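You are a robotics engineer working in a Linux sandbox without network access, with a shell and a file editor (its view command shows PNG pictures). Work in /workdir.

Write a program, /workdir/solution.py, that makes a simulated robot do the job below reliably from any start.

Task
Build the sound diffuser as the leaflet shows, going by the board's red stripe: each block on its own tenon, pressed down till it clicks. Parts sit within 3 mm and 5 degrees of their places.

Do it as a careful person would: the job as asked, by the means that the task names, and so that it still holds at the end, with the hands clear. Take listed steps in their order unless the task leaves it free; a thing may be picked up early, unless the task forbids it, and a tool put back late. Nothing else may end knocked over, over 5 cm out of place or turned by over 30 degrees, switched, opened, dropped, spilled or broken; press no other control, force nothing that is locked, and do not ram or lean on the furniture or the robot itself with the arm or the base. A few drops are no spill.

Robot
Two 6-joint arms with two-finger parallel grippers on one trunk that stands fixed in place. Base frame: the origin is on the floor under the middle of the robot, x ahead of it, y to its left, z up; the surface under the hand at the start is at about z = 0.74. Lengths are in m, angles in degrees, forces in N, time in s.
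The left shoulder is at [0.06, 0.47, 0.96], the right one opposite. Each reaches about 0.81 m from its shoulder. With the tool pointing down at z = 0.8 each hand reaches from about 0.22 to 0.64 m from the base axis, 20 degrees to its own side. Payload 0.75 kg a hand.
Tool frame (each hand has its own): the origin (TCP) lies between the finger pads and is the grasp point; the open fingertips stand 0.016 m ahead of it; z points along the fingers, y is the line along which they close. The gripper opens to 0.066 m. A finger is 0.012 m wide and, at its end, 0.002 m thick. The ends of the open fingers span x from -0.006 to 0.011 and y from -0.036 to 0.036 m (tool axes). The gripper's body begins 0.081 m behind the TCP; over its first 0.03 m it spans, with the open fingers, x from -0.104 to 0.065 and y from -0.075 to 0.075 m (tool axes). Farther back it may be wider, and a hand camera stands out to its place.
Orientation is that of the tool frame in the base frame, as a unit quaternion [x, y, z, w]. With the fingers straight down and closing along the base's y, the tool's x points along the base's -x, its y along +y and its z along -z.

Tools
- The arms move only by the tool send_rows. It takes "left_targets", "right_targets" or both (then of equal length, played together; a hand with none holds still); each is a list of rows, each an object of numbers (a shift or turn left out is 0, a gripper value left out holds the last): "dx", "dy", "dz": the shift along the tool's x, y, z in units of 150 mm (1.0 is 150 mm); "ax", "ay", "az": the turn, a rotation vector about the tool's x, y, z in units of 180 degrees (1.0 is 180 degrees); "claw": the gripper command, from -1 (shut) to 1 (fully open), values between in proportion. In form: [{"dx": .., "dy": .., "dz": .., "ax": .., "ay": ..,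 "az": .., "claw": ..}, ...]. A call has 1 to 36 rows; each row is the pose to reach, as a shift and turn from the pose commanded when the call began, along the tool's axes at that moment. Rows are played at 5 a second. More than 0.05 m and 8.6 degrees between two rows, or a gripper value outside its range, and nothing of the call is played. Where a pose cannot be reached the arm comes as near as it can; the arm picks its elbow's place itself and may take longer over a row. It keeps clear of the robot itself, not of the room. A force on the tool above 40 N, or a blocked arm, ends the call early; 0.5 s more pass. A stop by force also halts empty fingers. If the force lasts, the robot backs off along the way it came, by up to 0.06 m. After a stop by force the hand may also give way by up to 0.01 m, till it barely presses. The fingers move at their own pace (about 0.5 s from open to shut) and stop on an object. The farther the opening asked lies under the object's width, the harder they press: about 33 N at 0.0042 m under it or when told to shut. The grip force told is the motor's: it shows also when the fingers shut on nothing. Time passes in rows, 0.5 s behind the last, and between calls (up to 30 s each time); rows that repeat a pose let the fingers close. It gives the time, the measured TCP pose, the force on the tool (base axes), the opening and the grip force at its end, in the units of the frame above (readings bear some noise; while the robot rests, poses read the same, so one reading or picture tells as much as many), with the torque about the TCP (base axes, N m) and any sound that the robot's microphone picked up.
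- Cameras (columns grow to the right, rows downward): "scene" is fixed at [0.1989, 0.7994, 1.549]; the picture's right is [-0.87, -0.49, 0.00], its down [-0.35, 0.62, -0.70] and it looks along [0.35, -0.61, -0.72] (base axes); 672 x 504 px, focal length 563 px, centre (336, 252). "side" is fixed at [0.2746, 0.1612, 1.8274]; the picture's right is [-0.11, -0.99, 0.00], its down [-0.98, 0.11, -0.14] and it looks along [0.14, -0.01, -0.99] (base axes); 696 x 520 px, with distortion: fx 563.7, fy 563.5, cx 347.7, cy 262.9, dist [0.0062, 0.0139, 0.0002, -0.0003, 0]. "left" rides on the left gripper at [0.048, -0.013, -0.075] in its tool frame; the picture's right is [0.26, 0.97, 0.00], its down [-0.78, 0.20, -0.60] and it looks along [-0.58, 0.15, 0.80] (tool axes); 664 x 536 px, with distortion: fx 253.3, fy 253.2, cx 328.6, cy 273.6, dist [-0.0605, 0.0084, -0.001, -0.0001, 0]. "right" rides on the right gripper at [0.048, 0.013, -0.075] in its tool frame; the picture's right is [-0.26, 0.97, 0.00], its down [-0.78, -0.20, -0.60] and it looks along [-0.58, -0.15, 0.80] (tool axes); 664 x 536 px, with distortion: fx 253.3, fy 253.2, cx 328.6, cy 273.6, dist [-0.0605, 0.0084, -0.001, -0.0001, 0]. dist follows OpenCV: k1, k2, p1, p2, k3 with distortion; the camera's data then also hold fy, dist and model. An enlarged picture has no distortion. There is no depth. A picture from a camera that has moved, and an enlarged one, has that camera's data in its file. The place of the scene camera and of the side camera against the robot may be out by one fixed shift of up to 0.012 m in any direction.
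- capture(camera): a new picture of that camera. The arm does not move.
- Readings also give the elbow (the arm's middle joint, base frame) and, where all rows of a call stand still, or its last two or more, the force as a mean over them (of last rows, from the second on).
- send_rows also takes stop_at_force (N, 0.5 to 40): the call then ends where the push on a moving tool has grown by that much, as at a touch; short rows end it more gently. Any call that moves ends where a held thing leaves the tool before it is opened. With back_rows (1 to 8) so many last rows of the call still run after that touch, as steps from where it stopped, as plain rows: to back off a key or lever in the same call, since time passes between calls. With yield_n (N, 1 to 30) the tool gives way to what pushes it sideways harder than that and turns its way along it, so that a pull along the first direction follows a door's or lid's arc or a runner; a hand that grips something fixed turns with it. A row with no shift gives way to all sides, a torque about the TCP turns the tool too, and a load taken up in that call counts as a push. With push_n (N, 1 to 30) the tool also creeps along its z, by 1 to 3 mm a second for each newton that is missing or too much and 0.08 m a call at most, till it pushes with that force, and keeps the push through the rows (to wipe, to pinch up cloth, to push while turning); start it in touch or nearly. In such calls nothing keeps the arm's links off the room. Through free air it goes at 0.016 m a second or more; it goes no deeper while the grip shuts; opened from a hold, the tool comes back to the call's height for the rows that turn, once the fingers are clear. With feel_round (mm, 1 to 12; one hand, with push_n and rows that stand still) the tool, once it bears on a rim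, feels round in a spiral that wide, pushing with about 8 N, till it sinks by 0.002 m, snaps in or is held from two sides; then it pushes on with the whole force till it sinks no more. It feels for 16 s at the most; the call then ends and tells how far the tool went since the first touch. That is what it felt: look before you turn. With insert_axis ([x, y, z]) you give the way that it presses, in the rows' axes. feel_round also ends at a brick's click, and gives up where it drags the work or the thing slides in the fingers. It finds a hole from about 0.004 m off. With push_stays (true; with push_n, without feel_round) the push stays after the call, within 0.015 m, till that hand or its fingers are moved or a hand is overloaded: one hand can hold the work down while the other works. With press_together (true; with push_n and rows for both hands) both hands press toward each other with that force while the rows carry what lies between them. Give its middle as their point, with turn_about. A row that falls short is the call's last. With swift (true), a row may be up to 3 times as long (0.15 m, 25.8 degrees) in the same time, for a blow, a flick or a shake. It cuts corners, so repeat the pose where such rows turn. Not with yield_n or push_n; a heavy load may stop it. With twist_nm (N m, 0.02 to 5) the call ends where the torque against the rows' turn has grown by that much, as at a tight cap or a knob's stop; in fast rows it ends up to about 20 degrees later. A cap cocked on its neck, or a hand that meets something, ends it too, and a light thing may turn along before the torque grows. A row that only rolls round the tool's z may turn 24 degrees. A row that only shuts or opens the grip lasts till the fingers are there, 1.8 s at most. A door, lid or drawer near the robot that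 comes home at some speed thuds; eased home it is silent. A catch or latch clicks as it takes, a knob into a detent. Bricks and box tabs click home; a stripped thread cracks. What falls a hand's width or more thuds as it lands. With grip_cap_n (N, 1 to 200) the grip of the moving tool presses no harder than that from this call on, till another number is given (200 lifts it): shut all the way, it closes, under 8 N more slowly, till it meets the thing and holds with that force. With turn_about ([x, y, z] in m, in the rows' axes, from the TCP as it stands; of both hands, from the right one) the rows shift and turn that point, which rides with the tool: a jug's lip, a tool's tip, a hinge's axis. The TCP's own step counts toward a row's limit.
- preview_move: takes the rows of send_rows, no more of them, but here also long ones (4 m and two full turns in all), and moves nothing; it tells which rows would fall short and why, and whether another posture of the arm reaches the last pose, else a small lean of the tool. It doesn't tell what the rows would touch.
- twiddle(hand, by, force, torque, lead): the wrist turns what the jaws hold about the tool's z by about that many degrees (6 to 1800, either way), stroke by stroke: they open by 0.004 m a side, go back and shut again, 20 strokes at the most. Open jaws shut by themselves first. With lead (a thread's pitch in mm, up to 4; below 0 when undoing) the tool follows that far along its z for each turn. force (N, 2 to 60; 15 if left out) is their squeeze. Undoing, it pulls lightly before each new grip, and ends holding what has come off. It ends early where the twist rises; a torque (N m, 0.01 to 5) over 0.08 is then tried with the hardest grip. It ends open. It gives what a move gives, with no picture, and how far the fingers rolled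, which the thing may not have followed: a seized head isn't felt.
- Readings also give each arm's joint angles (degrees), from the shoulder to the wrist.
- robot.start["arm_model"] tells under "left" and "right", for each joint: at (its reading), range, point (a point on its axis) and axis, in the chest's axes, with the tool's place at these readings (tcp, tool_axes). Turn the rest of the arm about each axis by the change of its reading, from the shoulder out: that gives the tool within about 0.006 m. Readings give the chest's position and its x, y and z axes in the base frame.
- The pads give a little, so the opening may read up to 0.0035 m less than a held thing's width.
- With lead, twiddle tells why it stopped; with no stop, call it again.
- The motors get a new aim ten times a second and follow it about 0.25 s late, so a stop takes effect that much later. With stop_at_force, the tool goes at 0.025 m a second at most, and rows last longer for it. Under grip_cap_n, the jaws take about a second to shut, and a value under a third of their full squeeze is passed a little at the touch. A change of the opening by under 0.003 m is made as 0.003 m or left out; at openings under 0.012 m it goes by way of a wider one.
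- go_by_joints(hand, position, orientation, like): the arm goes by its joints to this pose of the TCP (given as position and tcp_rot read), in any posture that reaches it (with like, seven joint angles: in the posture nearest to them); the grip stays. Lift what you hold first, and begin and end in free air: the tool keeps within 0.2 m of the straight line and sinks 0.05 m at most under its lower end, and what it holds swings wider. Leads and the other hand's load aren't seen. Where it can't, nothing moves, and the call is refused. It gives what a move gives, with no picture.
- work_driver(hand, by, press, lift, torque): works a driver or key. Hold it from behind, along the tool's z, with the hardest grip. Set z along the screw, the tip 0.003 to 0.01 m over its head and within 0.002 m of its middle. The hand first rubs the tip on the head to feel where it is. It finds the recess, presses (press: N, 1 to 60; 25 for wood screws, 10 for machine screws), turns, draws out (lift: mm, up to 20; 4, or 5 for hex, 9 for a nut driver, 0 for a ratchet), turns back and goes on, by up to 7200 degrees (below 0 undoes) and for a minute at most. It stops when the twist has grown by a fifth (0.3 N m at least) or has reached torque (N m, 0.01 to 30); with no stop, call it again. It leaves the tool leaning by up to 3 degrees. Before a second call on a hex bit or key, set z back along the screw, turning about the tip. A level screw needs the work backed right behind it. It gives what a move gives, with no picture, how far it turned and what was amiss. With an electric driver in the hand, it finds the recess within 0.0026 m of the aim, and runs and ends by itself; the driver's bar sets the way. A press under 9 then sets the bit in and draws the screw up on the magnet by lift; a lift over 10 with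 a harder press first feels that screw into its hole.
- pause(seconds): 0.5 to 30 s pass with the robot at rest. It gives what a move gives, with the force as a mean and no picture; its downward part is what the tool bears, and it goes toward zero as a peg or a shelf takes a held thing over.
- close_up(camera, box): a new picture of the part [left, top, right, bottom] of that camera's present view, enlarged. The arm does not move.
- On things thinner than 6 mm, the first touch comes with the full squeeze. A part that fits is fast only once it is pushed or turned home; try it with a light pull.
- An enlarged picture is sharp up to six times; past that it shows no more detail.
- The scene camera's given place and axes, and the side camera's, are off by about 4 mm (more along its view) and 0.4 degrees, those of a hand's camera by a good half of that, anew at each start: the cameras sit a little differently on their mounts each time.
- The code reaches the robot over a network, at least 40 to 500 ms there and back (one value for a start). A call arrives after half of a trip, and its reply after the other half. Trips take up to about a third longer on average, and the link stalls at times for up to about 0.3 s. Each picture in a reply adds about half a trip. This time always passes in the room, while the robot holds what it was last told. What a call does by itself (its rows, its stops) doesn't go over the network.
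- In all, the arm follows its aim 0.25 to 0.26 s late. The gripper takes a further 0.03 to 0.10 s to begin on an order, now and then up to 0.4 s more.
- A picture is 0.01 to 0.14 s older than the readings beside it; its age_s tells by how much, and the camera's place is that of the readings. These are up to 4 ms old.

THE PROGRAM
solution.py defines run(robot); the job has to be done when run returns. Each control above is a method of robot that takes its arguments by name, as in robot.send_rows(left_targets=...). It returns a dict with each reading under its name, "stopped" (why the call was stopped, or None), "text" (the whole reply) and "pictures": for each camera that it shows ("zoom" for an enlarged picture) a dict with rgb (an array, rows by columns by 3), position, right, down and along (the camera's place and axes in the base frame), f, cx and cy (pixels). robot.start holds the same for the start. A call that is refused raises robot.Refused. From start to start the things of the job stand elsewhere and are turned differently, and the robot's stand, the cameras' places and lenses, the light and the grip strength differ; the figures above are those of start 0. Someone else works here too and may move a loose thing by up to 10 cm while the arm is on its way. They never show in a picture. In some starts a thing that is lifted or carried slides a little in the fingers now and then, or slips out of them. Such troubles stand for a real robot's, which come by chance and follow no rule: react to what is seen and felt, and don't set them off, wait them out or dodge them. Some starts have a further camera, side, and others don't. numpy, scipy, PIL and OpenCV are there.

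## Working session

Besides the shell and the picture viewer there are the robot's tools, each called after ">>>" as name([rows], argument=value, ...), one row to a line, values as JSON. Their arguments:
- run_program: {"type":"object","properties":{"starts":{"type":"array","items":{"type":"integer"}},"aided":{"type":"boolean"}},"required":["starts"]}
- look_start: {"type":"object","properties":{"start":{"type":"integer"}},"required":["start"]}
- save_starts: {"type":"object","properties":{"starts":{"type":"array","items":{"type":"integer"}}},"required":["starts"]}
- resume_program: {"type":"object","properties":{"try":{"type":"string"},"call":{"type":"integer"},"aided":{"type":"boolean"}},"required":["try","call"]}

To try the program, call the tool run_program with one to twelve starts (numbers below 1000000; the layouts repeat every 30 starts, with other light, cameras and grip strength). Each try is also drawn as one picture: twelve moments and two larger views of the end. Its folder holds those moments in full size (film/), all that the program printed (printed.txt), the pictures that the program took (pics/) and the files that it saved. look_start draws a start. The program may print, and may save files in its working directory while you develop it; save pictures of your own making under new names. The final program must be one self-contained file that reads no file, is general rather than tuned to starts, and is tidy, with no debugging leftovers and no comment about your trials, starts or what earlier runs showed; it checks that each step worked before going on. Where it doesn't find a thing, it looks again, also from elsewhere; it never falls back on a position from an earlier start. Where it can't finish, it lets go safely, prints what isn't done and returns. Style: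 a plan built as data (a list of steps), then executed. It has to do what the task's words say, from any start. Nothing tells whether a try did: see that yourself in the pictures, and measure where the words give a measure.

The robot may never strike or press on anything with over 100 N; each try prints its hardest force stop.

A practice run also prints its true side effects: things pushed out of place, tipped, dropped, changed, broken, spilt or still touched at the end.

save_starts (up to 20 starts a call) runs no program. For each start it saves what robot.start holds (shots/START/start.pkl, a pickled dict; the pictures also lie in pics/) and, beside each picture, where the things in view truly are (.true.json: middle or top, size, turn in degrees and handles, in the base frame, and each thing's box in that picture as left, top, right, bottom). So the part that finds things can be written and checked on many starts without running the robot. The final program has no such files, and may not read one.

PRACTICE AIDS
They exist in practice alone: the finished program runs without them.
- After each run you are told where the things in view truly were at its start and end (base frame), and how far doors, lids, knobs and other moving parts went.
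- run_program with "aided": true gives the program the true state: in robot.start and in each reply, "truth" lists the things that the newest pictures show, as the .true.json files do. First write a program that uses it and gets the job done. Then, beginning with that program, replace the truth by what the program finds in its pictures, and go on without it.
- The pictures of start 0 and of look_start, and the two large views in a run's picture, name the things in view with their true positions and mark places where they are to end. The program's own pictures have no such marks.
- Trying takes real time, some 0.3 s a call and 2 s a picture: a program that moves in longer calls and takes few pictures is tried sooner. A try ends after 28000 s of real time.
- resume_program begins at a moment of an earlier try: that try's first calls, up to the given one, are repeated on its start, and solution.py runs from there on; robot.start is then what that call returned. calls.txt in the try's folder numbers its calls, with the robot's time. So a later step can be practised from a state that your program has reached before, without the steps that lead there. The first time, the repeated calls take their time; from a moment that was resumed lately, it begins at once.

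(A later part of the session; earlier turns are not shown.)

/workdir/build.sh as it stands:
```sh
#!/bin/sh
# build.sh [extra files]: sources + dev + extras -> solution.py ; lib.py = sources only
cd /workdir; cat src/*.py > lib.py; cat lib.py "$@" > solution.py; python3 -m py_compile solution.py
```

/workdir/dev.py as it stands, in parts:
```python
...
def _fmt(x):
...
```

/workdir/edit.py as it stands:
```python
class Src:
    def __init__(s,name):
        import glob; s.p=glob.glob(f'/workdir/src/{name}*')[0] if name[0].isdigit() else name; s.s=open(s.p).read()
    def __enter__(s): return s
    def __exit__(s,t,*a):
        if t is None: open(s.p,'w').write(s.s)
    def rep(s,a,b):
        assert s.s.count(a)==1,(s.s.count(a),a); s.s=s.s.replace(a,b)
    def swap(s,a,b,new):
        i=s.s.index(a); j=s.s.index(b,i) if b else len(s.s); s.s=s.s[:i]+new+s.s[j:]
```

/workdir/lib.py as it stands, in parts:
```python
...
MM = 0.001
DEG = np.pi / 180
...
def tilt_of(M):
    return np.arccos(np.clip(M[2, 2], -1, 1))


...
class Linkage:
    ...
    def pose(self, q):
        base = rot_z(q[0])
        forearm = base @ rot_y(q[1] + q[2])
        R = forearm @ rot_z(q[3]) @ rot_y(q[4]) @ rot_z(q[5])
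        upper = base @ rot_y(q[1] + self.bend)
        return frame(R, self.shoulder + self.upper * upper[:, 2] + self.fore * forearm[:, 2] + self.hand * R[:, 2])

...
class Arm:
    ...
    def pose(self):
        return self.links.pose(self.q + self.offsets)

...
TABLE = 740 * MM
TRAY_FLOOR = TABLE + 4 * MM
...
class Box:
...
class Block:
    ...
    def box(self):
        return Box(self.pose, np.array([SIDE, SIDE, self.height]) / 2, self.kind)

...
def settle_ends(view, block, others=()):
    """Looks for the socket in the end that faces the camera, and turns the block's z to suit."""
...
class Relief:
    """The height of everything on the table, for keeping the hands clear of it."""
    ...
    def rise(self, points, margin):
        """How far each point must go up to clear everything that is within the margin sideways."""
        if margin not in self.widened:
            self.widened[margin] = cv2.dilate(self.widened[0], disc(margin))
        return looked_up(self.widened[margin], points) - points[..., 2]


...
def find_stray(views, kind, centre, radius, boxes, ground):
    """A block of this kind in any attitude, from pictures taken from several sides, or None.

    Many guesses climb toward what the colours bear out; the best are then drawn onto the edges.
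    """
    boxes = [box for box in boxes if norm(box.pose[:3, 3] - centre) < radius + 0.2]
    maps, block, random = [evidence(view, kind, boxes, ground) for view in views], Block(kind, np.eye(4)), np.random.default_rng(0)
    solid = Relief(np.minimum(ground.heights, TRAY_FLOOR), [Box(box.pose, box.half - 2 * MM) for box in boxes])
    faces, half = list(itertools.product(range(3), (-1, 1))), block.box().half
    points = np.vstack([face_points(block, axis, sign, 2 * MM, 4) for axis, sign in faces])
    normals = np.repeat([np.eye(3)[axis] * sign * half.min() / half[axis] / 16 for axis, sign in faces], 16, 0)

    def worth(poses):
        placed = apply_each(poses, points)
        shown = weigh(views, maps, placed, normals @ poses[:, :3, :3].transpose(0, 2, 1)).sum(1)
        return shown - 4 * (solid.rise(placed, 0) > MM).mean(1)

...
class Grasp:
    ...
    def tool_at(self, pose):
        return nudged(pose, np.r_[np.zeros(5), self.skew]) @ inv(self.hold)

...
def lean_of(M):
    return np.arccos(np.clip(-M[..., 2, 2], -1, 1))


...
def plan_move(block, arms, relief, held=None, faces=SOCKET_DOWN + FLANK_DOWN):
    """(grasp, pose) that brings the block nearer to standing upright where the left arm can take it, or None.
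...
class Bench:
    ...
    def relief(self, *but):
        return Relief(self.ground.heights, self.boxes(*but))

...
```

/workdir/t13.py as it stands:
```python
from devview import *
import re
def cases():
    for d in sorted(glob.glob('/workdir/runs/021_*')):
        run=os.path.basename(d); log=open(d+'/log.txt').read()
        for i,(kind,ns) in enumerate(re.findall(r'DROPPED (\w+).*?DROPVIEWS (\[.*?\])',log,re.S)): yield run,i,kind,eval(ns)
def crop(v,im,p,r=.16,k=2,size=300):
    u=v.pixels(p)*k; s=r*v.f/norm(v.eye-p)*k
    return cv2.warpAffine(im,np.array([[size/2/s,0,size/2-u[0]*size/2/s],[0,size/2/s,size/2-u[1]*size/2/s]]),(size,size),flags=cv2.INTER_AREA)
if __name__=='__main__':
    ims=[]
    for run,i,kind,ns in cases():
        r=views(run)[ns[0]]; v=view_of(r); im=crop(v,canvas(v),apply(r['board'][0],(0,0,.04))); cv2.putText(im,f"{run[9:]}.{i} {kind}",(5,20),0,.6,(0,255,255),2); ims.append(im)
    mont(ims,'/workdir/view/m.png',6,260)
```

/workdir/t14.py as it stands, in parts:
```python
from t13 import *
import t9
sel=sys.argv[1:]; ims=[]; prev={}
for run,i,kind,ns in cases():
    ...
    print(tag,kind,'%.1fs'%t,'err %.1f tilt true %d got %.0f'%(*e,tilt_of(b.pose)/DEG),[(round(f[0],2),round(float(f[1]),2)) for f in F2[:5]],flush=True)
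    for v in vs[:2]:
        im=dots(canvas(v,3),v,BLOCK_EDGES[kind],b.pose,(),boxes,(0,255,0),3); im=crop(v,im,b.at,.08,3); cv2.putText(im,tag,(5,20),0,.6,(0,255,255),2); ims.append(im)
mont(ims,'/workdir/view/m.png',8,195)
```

View /workdir/view/m.png

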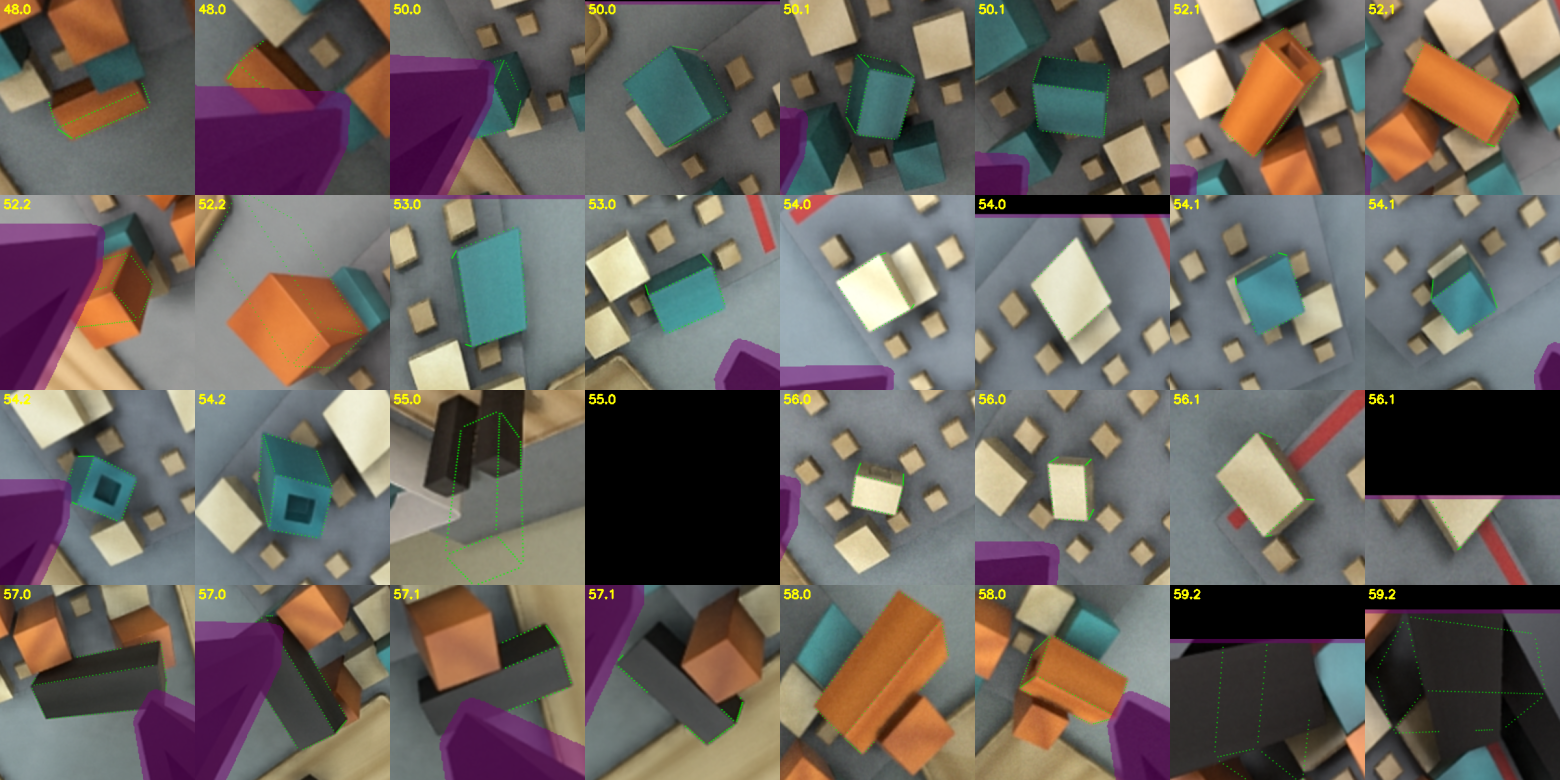

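```bash
cd /workdir && python3 - <<'EOF'
from edit import Src
with Src('62') as f:
    f.rep("solid = Relief(np.minimum(ground.heights, TRAY_FLOOR), [Box(box.pose, box.half - 2 * MM) for box in boxes])","solid = Relief(np.full_like(ground.heights, TABLE - 4 * MM), [Box(box.pose, box.half - 3 * MM) for box in boxes])")
    f.rep("(solid.rise(placed, 0) > MM)","(solid.rise(placed, 0) > 2 * MM)")
with Src('/workdir/t14.py') as f:
    f.rep("    for v in vs[:2]:\n","""    if F2[0][0]>.6:
        for v in vs:
            if not b.ends_known: settle_ends(v,b,boxes)
        j.blocks+=extra[:-1]; rel=j.relief(); t=time.time(); m=plan_move(b,j.arms,rel); print('     ends',b.ends_known,'tilt %.0f'%(tilt_of(b.pose)/DEG),'up',b.pose[2,:3].round(2),t9._fmt(m),m and 'lean %.0f'%(lean_of(m[0].tool_at(b.pose))/DEG),'%.1fs'%(time.time()-t))
    for v in vs[:2]:
""")
    f.rep("def" if 0 else "import t9","import t9\nexec(open('/workdir/lib.py').read()) if 0 else None")
EOF
./build.sh dev.py; python3 t14.py | cut -c1-200
```

```text
48.0 orange 2.2s err 3.9 tilt true 90 got 89 [(0.88, 0.54), (0.87, 0.54), (0.87, 0.54), (0.87, 0.54), (0.87, 0.54)]
     ends False tilt 89 up [-1.    0.    0.03] None None 0.1s
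50.0 teal 2.0s err 8.3 tilt true 0 got 177 [(0.75, 0.3), (0.68, 0.29), (0.68, 0.29), (0.55, 0.22), (0.53, 0.23)]
     ends True tilt 3 up [ 0.02 -0.04  1.  ] (Grasp(arm=<t9.Arm object at 0x7ffa492c7750>, hold=array([[-1.  ,  0.  ,  0.02,  0.  ],
       [ 0.  ,  1.  ,  0.  ,  0.  ],
       [-0.02,  0.  , -1.  ,  0.03],
       [ 0.  ,  0.  ,  0.  ,  1.  ]]), skew=0.0, cost=np.float64(0.057410315797257756)), [[350.0, 50.0, 764.0] y-60.0 t0.0]) lean 2 0.5s
50.1 teal 1.8s err 7.6 tilt true 90 got 91 [(0.86, 1.04), (0.85, 1.04), (0.85, 1.04), (0.85, 1.04), (0.85, 1.04)]
     ends True tilt 91 up [-0.37 -0.93 -0.02] (Grasp(arm=<t9.Arm object at 0x7ffa6251e780>, hold=array([[ 0.  , -0.32, -0.95, -0.  ],
       [-1.  ,  0.  ,  0.  ,  0.  ],
       [ 0.  ,  0.95, -0.32,  0.02],
       [ 0.  ,  0.  ,  0.  ,  1.  ]]), skew=0, cost=np.float64(5.357092562338199)), [[530.0, 170.0, 757.5] y-0.0 t90.0]) lean 29 1.8s
52.1 orange 1.8s err 3.5 tilt true 114 got 67 [(0.72, 0.65), (0.72, 0.65), (0.72, 0.65), (0.71, 0.65), (0.71, 0.65)]
     ends True tilt 113 up [ 0.19  0.9  -0.39] (Grasp(arm=<t9.Arm object at 0x7ffa620229c0>, hold=array([[ 0.  , -0.32, -0.95,  0.  ],
       [ 1.  ,  0.  ,  0.  ,  0.  ],
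       [ 0.  , -0.95,  0.32,  0.02],
       [ 0.  ,  0.  ,  0.  ,  1.  ]]), skew=0, cost=np.float64(9.77554814389748)), [[330.0, 30.0, 757.5] y15.0 t90.0]) lean 12 0.6s
52.2 orange 1.7s err 3.4 tilt true 0 got 0 [(0.88, 0.52), (0.26, 0.49), (0.19, 0.52), (0.18, 0.54), (0.19, 0.52)]
     ends True tilt 0 up [ 0.   -0.01  1.  ] (Grasp(arm=<t9.Arm object at 0x7ffa6202f650>, hold=array([[ 0.  , -1.  , -0.01,  0.  ],
       [-1.  ,  0.  ,  0.  ,  0.  ],
       [ 0.  ,  0.01, -1.  ,  0.04],
       [ 0.  ,  0.  ,  0.  ,  1.  ]]), skew=0.0, cost=np.float64(0.05621419012871213)), [[310.0, 50.0, 776.0] y-150.0 t0.0]) lean 0 0.5s
53.0 teal 1.7s err 1.0 tilt true 90 got 88 [(0.89, 0.96), (0.89, 0.96), (0.89, 0.96), (0.89, 0.96), (0.83, 0.95)]
     ends False tilt 88 up [-0.    1.    0.03] (Grasp(arm=<t9.Arm object at 0x7ffa6214c8c0>, hold=array([[ 0.  ,  0.21, -0.98,  0.  ],
       [ 1.  ,  0.  ,  0.  ,  0.  ],
       [ 0.  , -0.98, -0.21,  0.01],
       [ 0.  ,  0.  ,  0.  ,  1.  ]]), skew=0, cost=np.float64(0.50119370719958)), [[330.0, 370.0, 757.5] y165.0 t90.0]) lean 10 0.5s
54.0 cream 1.9s err 1.6 tilt true 0 got 178 [(0.84, 0.08), (0.83, 0.09), (0.53, 0.08), (0.46, -0.12), (0.37, 0.0)]
     ends True tilt 2 up [-0.04  0.02  1.  ] (Grasp(arm=<t9.Arm object at 0x7ffa48d1fd90>, hold=array([[ 1.  ,  0.  ,  0.04,  0.  ],
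       [ 0.  , -1.  ,  0.  ,  0.  ],
       [ 0.04,  0.  , -1.  ,  0.01],
       [ 0.  ,  0.  ,  0.  ,  1.  ]]), skew=0.0, cost=np.float64(0.06354378656714883)), [[330.0, 50.0, 752.0] y120.0 t0.0]) lean 1 0.5s
54.1 teal 1.9s err 2.4 tilt true 0 got 180 [(0.83, 0.76), (0.83, 0.76), (0.83, 0.76), (0.83, 0.76), (0.83, 0.76)]
     ends True tilt 0 up [ 0.01 -0.    1.  ] (Grasp(arm=<t9.Arm object at 0x7ffa45b61160>, hold=array([[-1.  ,  0.  ,  0.01,  0.  ],
       [ 0.  ,  1.  ,  0.  ,  0.  ],
       [-0.01,  0.  , -1.  ,  0.03],
       [ 0.  ,  0.  ,  0.  ,  1.  ]]), skew=0.0, cost=np.float64(0.05515210983014969)), [[330.0, 410.0, 764.0] y-15.0 t0.0]) lean 0 0.5s
54.2 teal 1.9s err 2.7 tilt true 147 got 148 [(0.82, 0.82), (0.82, 0.82), (0.82, 0.82), (0.82, 0.82), (0.82, 0.82)]
     ends True tilt 148 up [-0.44 -0.29 -0.85] (Grasp(arm=<t9.Arm object at 0x7ffa48eee2d0>, hold=array([[ 0.61,  0.  , -0.79, -0.01],
       [ 0.  ,  1.  ,  0.  ,  0.  ],
       [ 0.79,  0.  ,  0.61,  0.03],
       [ 0.  ,  0.  ,  0.  ,  1.  ]]), skew=0, cost=np.float64(1.7969191855316373)), [[530.0, 270.0, 757.5] y0.0 t90.0]) lean 30 0.6s
55.0 black 1.6s err 282.4 tilt true 0 got 158 [(0.24, 0.12), (0.22, 0.12), (0.21, 0.12), (0.21, 0.12), (0.23, 0.09)]
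56.0 cream 2.0s err 3.1 tilt true 90 got 88 [(0.91, 0.4), (0.91, 0.4), (0.91, 0.39), (0.91, 0.39), (0.63, 0.31)]
     ends True tilt 88 up [-1.    0.01  0.04] (Grasp(arm=<t9.Arm object at 0x7ffa48eef290>, hold=array([[-0.67,  0.  , -0.74, -0.  ],
       [ 0.  ,  1.  ,  0.  ,  0.  ],
       [ 0.74,  0.  , -0.67,  0.01],
       [ 0.  ,  0.  ,  0.  ,  1.  ]]), skew=0, cost=np.float64(6.7658914769564475)), [[550.0, 230.0, 752.0] y-90.0 t0.0]) lean 40 0.3s
56.1 cream 1.9s err 4.4 tilt true 0 got 178 [(0.92, 0.56), (0.92, 0.56), (0.92, 0.56), (0.89, 0.55), (0.61, 0.26)]
     ends True tilt 2 up [-0.04  0.02  1.  ] (Grasp(arm=<t9.Arm object at 0x7ffa48eee210>, hold=array([[ 0.  ,  1.  ,  0.07,  0.  ],
       [ 1.  ,  0.  ,  0.  ,  0.  ],
       [ 0.  ,  0.07, -1.  ,  0.01],
       [ 0.  ,  0.  ,  0.  ,  1.  ]]), skew=0.0, cost=np.float64(0.13903336301864277)), [[330.0, 50.0, 752.0] y30.0 t0.0]) lean 5 0.4s
57.0 black 1.8s err 4.5 tilt true 70 got 110 [(0.87, 0.72), (0.86, 0.72), (0.86, 0.72), (0.86, 0.72), (0.86, 0.72)]
     ends False tilt 110 up [ 0.94  0.   -0.33] (Grasp(arm=<t9.Arm object at 0x7ffa48eee090>, hold=array([[-0.17,  0.  , -0.99,  0.  ],
       [ 0.  , -1.  ,  0.  ,  0.  ],
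       [-0.99,  0.  ,  0.17,  0.01],
       [ 0.  ,  0.  ,  0.  ,  1.  ]]), skew=0, cost=np.float64(0.2476025144147014)), [[310.0, 30.0, 757.5] y0.0 t90.0]) lean 10 0.5s
57.1 black 1.7s err 5.2 tilt true 81 got 82 [(0.88, 0.14), (0.88, 0.13), (0.88, 0.14), (0.87, 0.16), (0.88, 0.13)]
     ends False tilt 82 up [-0.99 -0.01  0.14] (Grasp(arm=<t9.Arm object at 0x7ffa48eee2d0>, hold=array([[-0.23,  0.  , -0.97,  0.04],
       [ 0.  ,  1.  ,  0.  ,  0.  ],
       [ 0.97,  0.  , -0.23,  0.02],
       [ 0.  ,  0.  ,  0.  ,  1.  ]]), skew=0, cost=np.float64(0.2620907076747239)), [[570.0, 270.0, 757.5] y0.0 t90.0]) lean 5 0.6s
58.0 orange 1.8s err 5.3 tilt true 91 got 90 [(0.79, 0.63), (0.79, 0.63), (0.79, 0.63), (0.79, 0.63), (0.79, 0.63)]
     ends False tilt 90 up [-0.73 -0.68  0.  ] None None 0.0s
59.2 black 1.8s err 258.0 tilt true 90 got 116 [(0.18, 0.51), (0.17, 0.51), (0.15, 0.51), (0.16, 0.47), (0.15, 0.47)]
```

```bash
cd /workdir && ls && wc -l src/*.py && cat build.sh && cat src/10_geometry.py src/20_arm.py src/30_things.py
```

```text
__pycache__
build.sh
dev.py
devview.py
edit.py
exp.py
lib.py
mont.py
offline.py
old
pics
replay.py
runs
seatlog.sh
seats.py
shots
solution.py
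src
start0
t1.py
t10.py
t11.py
t12.py
t13.py
t14.py
t2.py
t3.py
t4.py
t5.py
t6.py
t7.py
t8.py
t9.py
t_blocks.py
truth.py
view
  104 src/10_geometry.py
  224 src/20_arm.py
  172 src/30_things.py
  198 src/40_view.py
   81 src/50_board.py
   60 src/52_leaflet.py
  184 src/55_blocks.py
   82 src/60_ground.py
   76 src/62_strays.py
  211 src/65_planning.py
  151 src/70_bench.py
  435 src/80_job.py
 1978 total
#!/bin/sh
# build.sh [extra files]: sources + dev + extras -> solution.py ; lib.py = sources only
cd /workdir; cat src/*.py > lib.py; cat lib.py "$@" > solution.py; python3 -m py_compile solution.py
import copy
import itertools
from dataclasses import dataclass, field

import cv2
import numpy as np
from scipy.spatial.transform import Rotation

MM = 0.001
DEG = np.pi / 180


class Trouble(Exception):
    """A step did not come off; the message says what was seen or felt."""


# ---------------------------------------------------------------- geometry


def rot(vector):
    return cv2.Rodrigues(np.array(vector, float))[0]


def rot_y(angle):
    c, s = np.cos(angle), np.sin(angle)
    return np.array([[c, 0, s], [0, 1, 0], [-s, 0, c]])


def rot_z(angle):
    c, s = np.cos(angle), np.sin(angle)
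    return np.array([[c, -s, 0], [s, c, 0], [0, 0, 1]])


def rotvec(R):
    return Rotation.from_matrix(R).as_rotvec()


def frame(R=np.eye(3), p=(0, 0, 0)):
    M = np.eye(4)
    M[:3, :3], M[:3, 3] = R, p
    return M


def inv(M):
    return frame(M[:3, :3].T, -M[:3, :3].T @ M[:3, 3])


def apply(M, points):
    return np.asarray(points) @ M[:3, :3].T + M[:3, 3]


def apply_each(poses, points):
    return points @ poses[:, :3, :3].transpose(0, 2, 1) + poses[:, None, :3, 3]


def raised(M, dz):
    return frame(p=(0, 0, dz)) @ M


def nudged(M, twist):
    """M shifted by twist[:3] and turned about its own origin by twist[3:], in its parent's axes."""
    return frame(rot(twist[3:]) @ M[:3, :3], M[:3, 3] + twist[:3])


def gap(A, B):
    """The twist that nudges B onto A."""
    return np.r_[A[:3, 3] - B[:3, 3], rotvec(A[:3, :3] @ B[:3, :3].T)]


def lever(offset):
    """Turns a twist about one point into the same motion about the point at this offset."""
    L = np.eye(6)
    L[:3, 3:] = np.cross(np.eye(3), offset).T
    return L


def spread(xy, z, tilt, yaw):
    """A twist's worth of doubt, from millimetres and degrees."""
    return np.array([xy * MM, xy * MM, z * MM, tilt * DEG, tilt * DEG, yaw * DEG])


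def yaw_of(M):
    return np.arctan2(M[1, 0], M[0, 0])


def tilt_of(M):
    return np.arccos(np.clip(M[2, 2], -1, 1))


def wrap(angle, period=2 * np.pi):
    return (angle + period / 2) % period - period / 2


def norm(v):
    return np.linalg.norm(v, axis=-1)


def bearing(v):
    return np.arctan2(v[..., 1], v[..., 0])


def tool_down(p, yaw):
    """Tool pose at p with the fingers straight down and the camera looking along the heading yaw."""
    return frame(rot_z(yaw) @ rot_y(np.pi), p)


# ---------------------------------------------------------------- the arms

JOINTS = [0, 1, 3, 4, 5, 6]
FULL_OPENING = 66 * MM


class Linkage:
    """Closed-form kinematics of a six-joint arm with a spherical wrist."""

    def __init__(self, start, side):
        model = start["arm_model"][side]
        points = np.array(model["point"]) + start["chest position"]
        tcp = np.add(model["tcp"], start["chest position"])
        self.shoulder, elbow, wrist = points[1], points[3], points[5]
        self.upper, self.fore, self.hand = norm(elbow - self.shoulder), norm(wrist - elbow), norm(tcp - wrist)
        self.bend = np.arccos((elbow - self.shoulder)[2] / self.upper) - model["at"][1] * DEG
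        mirror = np.sign(model["axis"][0][2])
        self.signs = np.array([mirror, 1, 1, mirror, 1, mirror])
        self.low, self.high = np.array(model["range"])[JOINTS].T * DEG + [[3 * DEG], [-3 * DEG]]
        self.low[2:5], self.high[3] = (self.bend + 22 * DEG, -100 * DEG, 12 * DEG), 100 * DEG

    def pose(self, q):
        base = rot_z(q[0])
        forearm = base @ rot_y(q[1] + q[2])
        R = forearm @ rot_z(q[3]) @ rot_y(q[4]) @ rot_z(q[5])
        upper = base @ rot_y(q[1] + self.bend)
        return frame(R, self.shoulder + self.upper * upper[:, 2] + self.fore * forearm[:, 2] + self.hand * R[:, 2])

    def overhang(self, q):
        """How far out from the shoulder the hand's weight hangs."""
        upper, fore, hand = (q[..., 1] + angle for angle in (self.bend, q[..., 2], q[..., 2] + q[..., 4] * np.cos(q[..., 3])))
        return self.upper * np.sin(upper) + self.fore * np.sin(fore) + 0.4 * self.hand * np.sin(hand)

    def jacobian(self, q):
        here = self.pose(q)
        return np.array([gap(self.pose(q + 1e-5 * unit), here) for unit in np.eye(6)]).T / 1e-5

    def joints(self, M):
        """The joint angles for a pose, or for each in a stack of poses."""
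        d = M[..., :3, 3] - self.hand * M[..., :3, 2] - self.shoulder
        cosine = (norm(d) ** 2 - self.upper**2 - self.fore**2) / (2 * self.upper * self.fore)
        elbow = np.arccos(np.clip(cosine, -1, 1))
        inner = np.arctan2(self.fore * np.sin(elbow), self.upper + self.fore * np.cos(elbow))
        base, upper = bearing(d), np.arctan2(norm(d[..., :2]), d[..., 2]) - inner
        x, y, z = np.moveaxis(M[..., :3, :3], (-2, -1), (0, 1))
        x, y = np.cos(base) * x + np.sin(base) * y, np.cos(base) * y - np.sin(base) * x
        x, z = np.cos(upper + elbow) * x - np.sin(upper + elbow) * z, np.cos(upper + elbow) * z + np.sin(upper + elbow) * x
        wrist = np.arctan2(y[2], x[2]), np.arccos(np.clip(z[2], -1, 1)), np.arctan2(z[1], -z[0])
        return np.stack([base, upper - self.bend, elbow + self.bend, *wrist], -1)

    def effort(self, M):
        """How awkward a pose is: infinite out of reach, and higher near the joints' limits."""
        q = self.joints(M)
        spare = np.minimum(q - self.low, self.high - q) / (np.array([10, 10, 40, 40, 20, 30]) * DEG)
        strain = 5 * np.maximum(1 - spare, 0) ** 2 + (q / (np.array([720, 720, 720, 120, 720, 240]) * DEG)) ** 2
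        return np.where(spare.min(-1) > 0.1, strain.sum(-1), np.inf)


class Slack:
    """How far each joint stays from its aim: a sag, and friction against the way it last went.

    Rows count from the commanded pose, which is never told, so a Kalman filter follows all three.
    """

    SCATTER = np.array([0.12, 0.2, 0.26, 0.16, 0.23, 0.22]) * DEG

    def __init__(self, links, q):
        self.links = links
        self.sag = np.array([0, 1.1, 0.3, 0, 0.05, 0]) * DEG
        self.friction = np.array([0.14, 1.0, 0.4, 0.12, 0.2, 0.19]) * DEG
        self.doubt = np.diag(np.r_[self.SCATTER / 2, self.friction / 4, np.zeros(6)] ** 2)
        self.restart(self.aim(q, 0))

    def restart(self, q):
        """Takes the commanded pose to be roughly that of these joint angles."""
        self.commanded = self.links.pose(q)
        self.doubt[12:], self.doubt[:, 12:] = 0, 0
        self.doubt[12:, 12:] = np.diag(spread(4, 7, 0.8, 0.5) ** 2)

    def loaded(self, q):
        """Sag and friction in this posture: the shoulder's grow as the arm reaches out."""
        extra = (self.links.overhang(q) - 0.4)[..., None] * np.eye(6)[1]
        return self.sag + 3.4 * DEG * extra, self.friction + 1.8 * DEG * extra

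    def aim(self, q, way):
        sag, friction = self.loaded(q)
        return q - sag + friction * way

    def command(self, M):
        carry = np.eye(18)
        carry[12:, 12:] = lever(M[:3, 3] - self.commanded[:3, 3])
        self.commanded, self.doubt = M, carry @ self.doubt @ carry.T

    def learn(self, q, way, travel):
        """Takes in where a free move ended; way is 0 for a joint that tells nothing."""
        self.doubt += np.diag(np.r_[self.SCATTER / 2, self.friction / 10, spread(0.2, 0.2, 0.02, 0.02)] ** 2) * (0.002 + travel**2)
        H = np.c_[np.eye(6), -np.diag(way), np.linalg.inv(self.links.jacobian(q))] * abs(way)[:, None]
        miss = np.clip((self.aim(q, way) - self.links.joints(self.commanded)) * abs(way), -1.5 * DEG, 1.5 * DEG)
        gain = self.doubt @ H.T @ np.linalg.inv(H @ self.doubt @ H.T + np.diag(self.SCATTER**2))
        step = gain @ miss
        self.doubt -= gain @ H @ self.doubt
        self.sag, self.friction = self.sag + step[:6], np.maximum(self.friction + step[6:12], 0.05 * DEG)
        self.commanded = nudged(self.commanded, step[12:])


def camera_pose(picture):
    axes = np.stack([picture["right"], picture["down"], picture["along"]], 1)
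    return frame(Rotation.from_matrix(axes).as_matrix(), picture["position"])


class Arm:
    """One arm. Poses given to it and by it are true poses: readings corrected by the joint offsets."""

    STIFFNESS = np.array([100, 265, 227, 100, 100, 30])  # N m a radian

    def __init__(self, robot, side):
        self.robot, self.side = robot, side
        self.links = Linkage(robot.start, side)
        self.offsets = np.zeros(6)
        self.take(robot.start)
        self.slack = Slack(self.links, self.q)
        self.mount = self.mount_as_told = inv(self.pose) @ camera_pose(robot.start["pictures"][side])
        self.opening = FULL_OPENING
        self.held = None  # the block in the fingers, its pose in tool axes
        self.clicked = False
        self.table_tones = []  # as its camera has seen them

    def take(self, reply):
        self.q = np.array(reply[self.side + "_joint angles"])[JOINTS] * self.links.signs * DEG
        self.sharpen(frame(Rotation.from_quat(reply[self.side + "_tcp_rot"]).as_matrix(), reply[self.side + "_position"]))
        self.width = reply[self.side + "_grip_width"]
        self.force = np.array(reply[self.side + "_ft_force"])

    def sharpen(self, told, doubt=0.035 * DEG):
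        """Improves the joint readings, which are off by about doubt, from a told pose of the tool."""
        weight = doubt / np.repeat([0.12 * MM, 0.055 * DEG], 3)
        J = self.links.jacobian(self.q) * weight[:, None]
        self.q = self.q + np.linalg.solve(J.T @ J + np.eye(6), J.T @ (gap(told, self.links.pose(self.q)) * weight))

    @property
    def pose(self):
        return self.links.pose(self.q + self.offsets)

    def route(self, goals, stride):
        """Joint readings, one set a row, along straight lines through the goals."""
        rows, start = [], self.pose
        for goal in goals:
            a, b = self.links.joints(start), self.links.joints(goal)
            turn = abs(b - a) @ [1, 0, 0, 1, 0, 1] + abs((b - a) @ [0, 1, 1, 0, 1, 0])
            fine = int(turn / (2 * DEG)) + 2
            Rs = [self.links.pose(a + (b - a) * t)[:3, :3] for t in np.linspace(0, 1, fine)]
            swing = sum(norm(rotvec(R.T @ S)) for R, S in zip(Rs, Rs[1:]))
            count = int(max(norm(goal[:3, 3] - start[:3, 3]) / stride, swing / (7 * DEG))) + 1
            for t in np.arange(1, count + 1) / count:
                R = self.links.pose(a + (b - a) * t)[:3, :3]
                rows.append(self.links.joints(frame(R, start[:3, 3] * (1 - t) + goal[:3, 3] * t)) - self.offsets)
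            start = goal
        return np.array(rows)

    def play(self, poses):
        """Sends commanded poses, adding rows where two lie too far apart."""
        rows, last = [], self.slack.commanded
        for M in poses:
            step = gap(M, last)
            count = int(max(norm(step[:3]) / (49 * MM), norm(step[3:]) / (8.4 * DEG))) + 1
            rows += [nudged(last, step * (i + 1) / count) for i in range(count)]
            last = M
        claw = 2 * self.opening / FULL_OPENING - 1
        for first in range(0, len(rows), 36):
            targets = []
            for M in rows[first : first + 36]:
                D = inv(self.slack.commanded) @ M
                values = np.r_[D[:3, 3] / 0.15, rotvec(D[:3, :3]) / np.pi, claw]
                targets.append(dict(zip(("dx", "dy", "dz", "ax", "ay", "az", "claw"), values.tolist())))
            reply = self.robot.send_rows(**{self.side + "_targets": targets})
            self.take(reply)
            self.slack.command(M)
            self.clicked |= any(word in str(reply.get("heard")) for word in ("snap", "click"))
            if reply["stopped"]:
                self.slack.restart(self.q)
                raise Trouble(reply["stopped"])
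            if "out of reach" in reply["text"]:
                self.slack.restart(self.slack.aim(self.q, 0))

    def move(self, *goals, stride=40 * MM, free=True):
        """Goes through the goals, aiming past each joint's friction. free: nothing is in touch."""
        before = self.q
        rows = self.route(goals, stride)
        steps = np.diff(np.vstack([before, rows]), axis=0)
        aims = self.slack.aim(rows, np.clip(steps / (0.06 * DEG), -1, 1))
        self.play([self.links.pose(q) for q in (*aims, aims[-1])])
        if free:
            gentle = (abs(steps[-1]) > 0.06 * DEG) & (abs(steps[-1]) < 4 * DEG)
            went = (self.q - before) * np.sign(steps[-1])
            sliding = gentle & ((went > 0.1 * DEG) | (abs(steps[-3:].sum(0)) > DEG))
            self.slack.learn(self.q, np.sign(steps[-1]) * sliding, norm(self.q[:3] - before[:3]))

    def bear_down(self, force):
        """Aims each joint just so far past where it stands that the tool pushes straight down with this force."""
        torque = -force * self.links.jacobian(self.q)[2]
        aim = self.slack.aim(self.q + torque / self.STIFFNESS, np.sign(torque) * (abs(torque) > 0.5))
        self.play([self.links.pose(aim)] * 2)

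    def grip(self, opening):
        self.opening = opening
        self.play([self.slack.commanded])

    def heading(self, point):
        return bearing(point - self.links.shoulder)

    def outlook(self, point, distance, turn=0.0, least_lean=0.0):
        """A pose from which the hand camera sees the point clear of the fingers, or None.

        The tool leans away from the shoulder as far as it must, and is rolled by turn.
        """
        ray = np.array([-np.sin(12 * DEG), 0, np.cos(12 * DEG)])
        for lean in np.arange(least_lean, 61 * DEG, 5 * DEG):
            R = rot_z(self.heading(point)) @ rot_y(np.pi - lean) @ rot_z(-turn)
            M = frame(R, point - R @ (distance * ray + self.mount[:3, 3]))
            if self.links.effort(M) < 2.5:
                return M
        return None


# ---------------------------------------------------------------- the things

TABLE = 740 * MM
TRAY_FLOOR = TABLE + 4 * MM
TRAY_RIM = TABLE + 16 * MM
BOARD_TOP = TABLE + 22 * MM
WORKSPACE = np.array([[0.19, -0.45], [0.74, 0.74]])

SIDE = 35 * MM
PITCH = 37 * MM
TENON_SIDE, TENON_HEIGHT = 16 * MM, 11 * MM
HEIGHTS = {"cream": 24 * MM, "teal": 48 * MM, "orange": 72 * MM, "black": 96 * MM}  # in the leaflet's order
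CELLS = list(itertools.product(range(5), range(5)))  # (row, column); the stripe runs along row 4
CORNERS = np.array(list(itertools.product((-1, 1), repeat=3)))


@dataclass(eq=False)
class Box:
    pose: np.ndarray  # of its middle
    half: np.ndarray
    colour: str = "grey"

    def corners(self):
        return apply(self.pose, CORNERS * self.half)


def standing_box(pose, x, y, z, colour):
    """The box that spans these (low, high) ranges in the given frame."""
    spans = np.array([x, y, z])
    return Box(pose @ frame(p=spans.mean(1)), np.diff(spans)[:, 0] / 2, colour)


def edges_of(rings, rounding=0.0, creases=False, spacing=2 * MM):
    """Points on the edges of a solid made of stacked rectangles (half x, half y, z).

    A row holds the point, its edge's direction, the two faces' normals, and (rounding, creases, spacing).
    """
    V = np.array([[(-x, -y, z), (x, -y, z), (x, y, z), (-x, y, z)] for x, y, z in rings])
    sides = np.cross(np.roll(V, -1, 1)[:-1] - V[:-1], V[1:] - V[:-1])
    N = np.vstack([[[(0, 0, -1)] * 4], sides / norm(sides)[..., None], [[(0, 0, 1)] * 4]])
    lines = [(V[i, j], V[i, (j + 1) % 4], N[i, j], N[i + 1, j]) for i in range(len(V)) for j in range(4)]
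    lines += [(V[i - 1, j], V[i, j], N[i, j], N[i, j - 1]) for i in range(1, len(V)) for j in range(4)]
    rows = []
    for a, b, one, other in lines:
        count = int(norm(b - a) / spacing)
        for t in np.arange(1, count) / max(count, 1):
            rows.append((a + (b - a) * t, (b - a) / norm(b - a), one, other, (rounding, creases, spacing)))
    return np.array(rows)


def block_edges(height, rounding=0.8 * MM):
    x, z = SIDE / 2 - rounding, height / 2 - rounding
    return edges_of([(x, x, -z), (x, x, z)], rounding, True, 2.5 * MM)


def shifted(edges, p):
    return edges + np.vstack([p, np.zeros((4, 3))])


BLOCK_EDGES = {kind: block_edges(height) for kind, height in HEIGHTS.items()}
TENON_EDGES = edges_of(np.array([(8, 8, 0), (8, 8, 8.8), (6.5, 6.5, 11)]) * MM)
STRIPE_MIDDLE = np.array([0, -104.3, 0]) * MM
STRIPE_EDGES = shifted(edges_of(np.array([(90.5, 4, 0), (90.5, 4, 0.2)]) * MM, spacing=3 * MM), STRIPE_MIDDLE)


@dataclass(eq=False)
class Block:
    """Its pose is that of its middle, with z pointing from the socket end to the plain end."""

    kind: str
    pose: np.ndarray
    ends_known: bool = False
    merit: float = 1.0  # how well the picture that last showed it bore it out

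    @property
    def height(self):
        return HEIGHTS[self.kind]

    @property
    def at(self):
        return self.pose[:3, 3]

    @property
    def upright(self):
        return tilt_of(self.pose) < 20 * DEG

    def box(self):
        return Box(self.pose, np.array([SIDE, SIDE, self.height]) / 2, self.kind)

    def placed(self, pose):
        return Block(self.kind, pose, self.ends_known, self.merit)


@dataclass(eq=False)
class Board:
    """Its pose is that of the middle cell on its top face, with y pointing away from the stripe."""

    pose: np.ndarray
    pattern: dict  # cell: kind of block
    filled: set = field(default_factory=set)

    @staticmethod
    def spot(cell, z=0.0):
        return np.array([(cell[1] - 2) * PITCH, (2 - cell[0]) * PITCH, z])

    def seat(self, cell):
        """The block of this cell as it stands when it is home."""
        kind = self.pattern[cell]
        return Block(kind, self.pose @ frame(p=self.spot(cell, HEIGHTS[kind] / 2)), True)

    def slab(self):
        return standing_box(self.pose, (-0.1, 0.1), (-0.112, 0.1), (TABLE - BOARD_TOP, 0), "grey")

    def part(self, cell):
        if cell in self.filled:
            return self.seat(cell).box()
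        span = (-TENON_SIDE / 2, TENON_SIDE / 2)
        return standing_box(self.pose @ frame(p=self.spot(cell)), span, span, (0, TENON_HEIGHT), "wood")

    def parts(self):
        return [self.part(cell) for cell in self.pattern]

    def edges(self):
        rows = [STRIPE_EDGES]
        for cell, kind in self.pattern.items():
            if cell in self.filled:
                rows.append(shifted(BLOCK_EDGES[kind], self.spot(cell, HEIGHTS[kind] / 2)))
            else:
                rows.append(shifted(TENON_EDGES, self.spot(cell)))
        return np.vstack(rows)


# A finger as cross-sections in tool axes: z, x from, x to, and y from, y to beyond half the opening.
FINGER = np.array([(16, -1.5, 9.5, 0, 2.5), (-35, -21, 20, 4, 24), (-52, -27, 28, 6, 29), (-76, -22, 22, 6, 29)]) * MM


def finger_corners(opening, sign):
    return np.array([(x, sign * (opening / 2 + y), z) for z, *s in FINGER for x in s[:2] for y in s[2:]])


def loft(sections, spacing):
    """Points over the solid whose cross-sections are (z, x from, x to, y from, y to)."""
    points = []
    for one, other in zip(sections, sections[1:]):
        for z, x0, x1, y0, y1 in np.linspace(one, other, int(abs(other[0] - one[0]) / spacing) + 2):
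            xs, ys = (np.linspace(a, b, int((b - a) / spacing) + 2) for a, b in ((x0, x1), (y0, y1)))
            points += itertools.product(xs, ys, [z])
    return np.array(points)


FINGER_POINTS = loft(FINGER, 8 * MM)
PALM = [(-76, -35, 30, -75, 75), (-111, -35, 30, -75, 75)]
CAMERA = [(-70, 30, 68, -30, 30), (-111, 30, 68, -30, 30)]
BRACKET = [(-81, -104, -35, -28, 28), (-140, -104, -35, -28, 28)]
WRIST = [(-111, -35, 35, -40, 40), (-230, -35, 35, -35, 35)]
BODY_POINTS, BODY_SKETCH = (np.vstack([loft(np.array(part) * MM, step * MM) for part in (PALM, CAMERA, BRACKET, WRIST)]) for step in (20, 75))


def finger_points(opening):
    finger = FINGER_POINTS + (0, opening / 2, 0)
    return np.vstack([finger, finger * (1, -1, 1)])


def hand_points(opening, held=None):
    """Points over the gripper, and the block that it holds, in tool axes."""
    points = [finger_points(opening), BODY_POINTS]
    if held:
        x, y, z = held.box().half
        points.append(apply(held.pose, loft(np.array([(-z, -x, x, -y, y), (z, -x, x, -y, y)]), 12 * MM)))
    return np.vstack(points)
```

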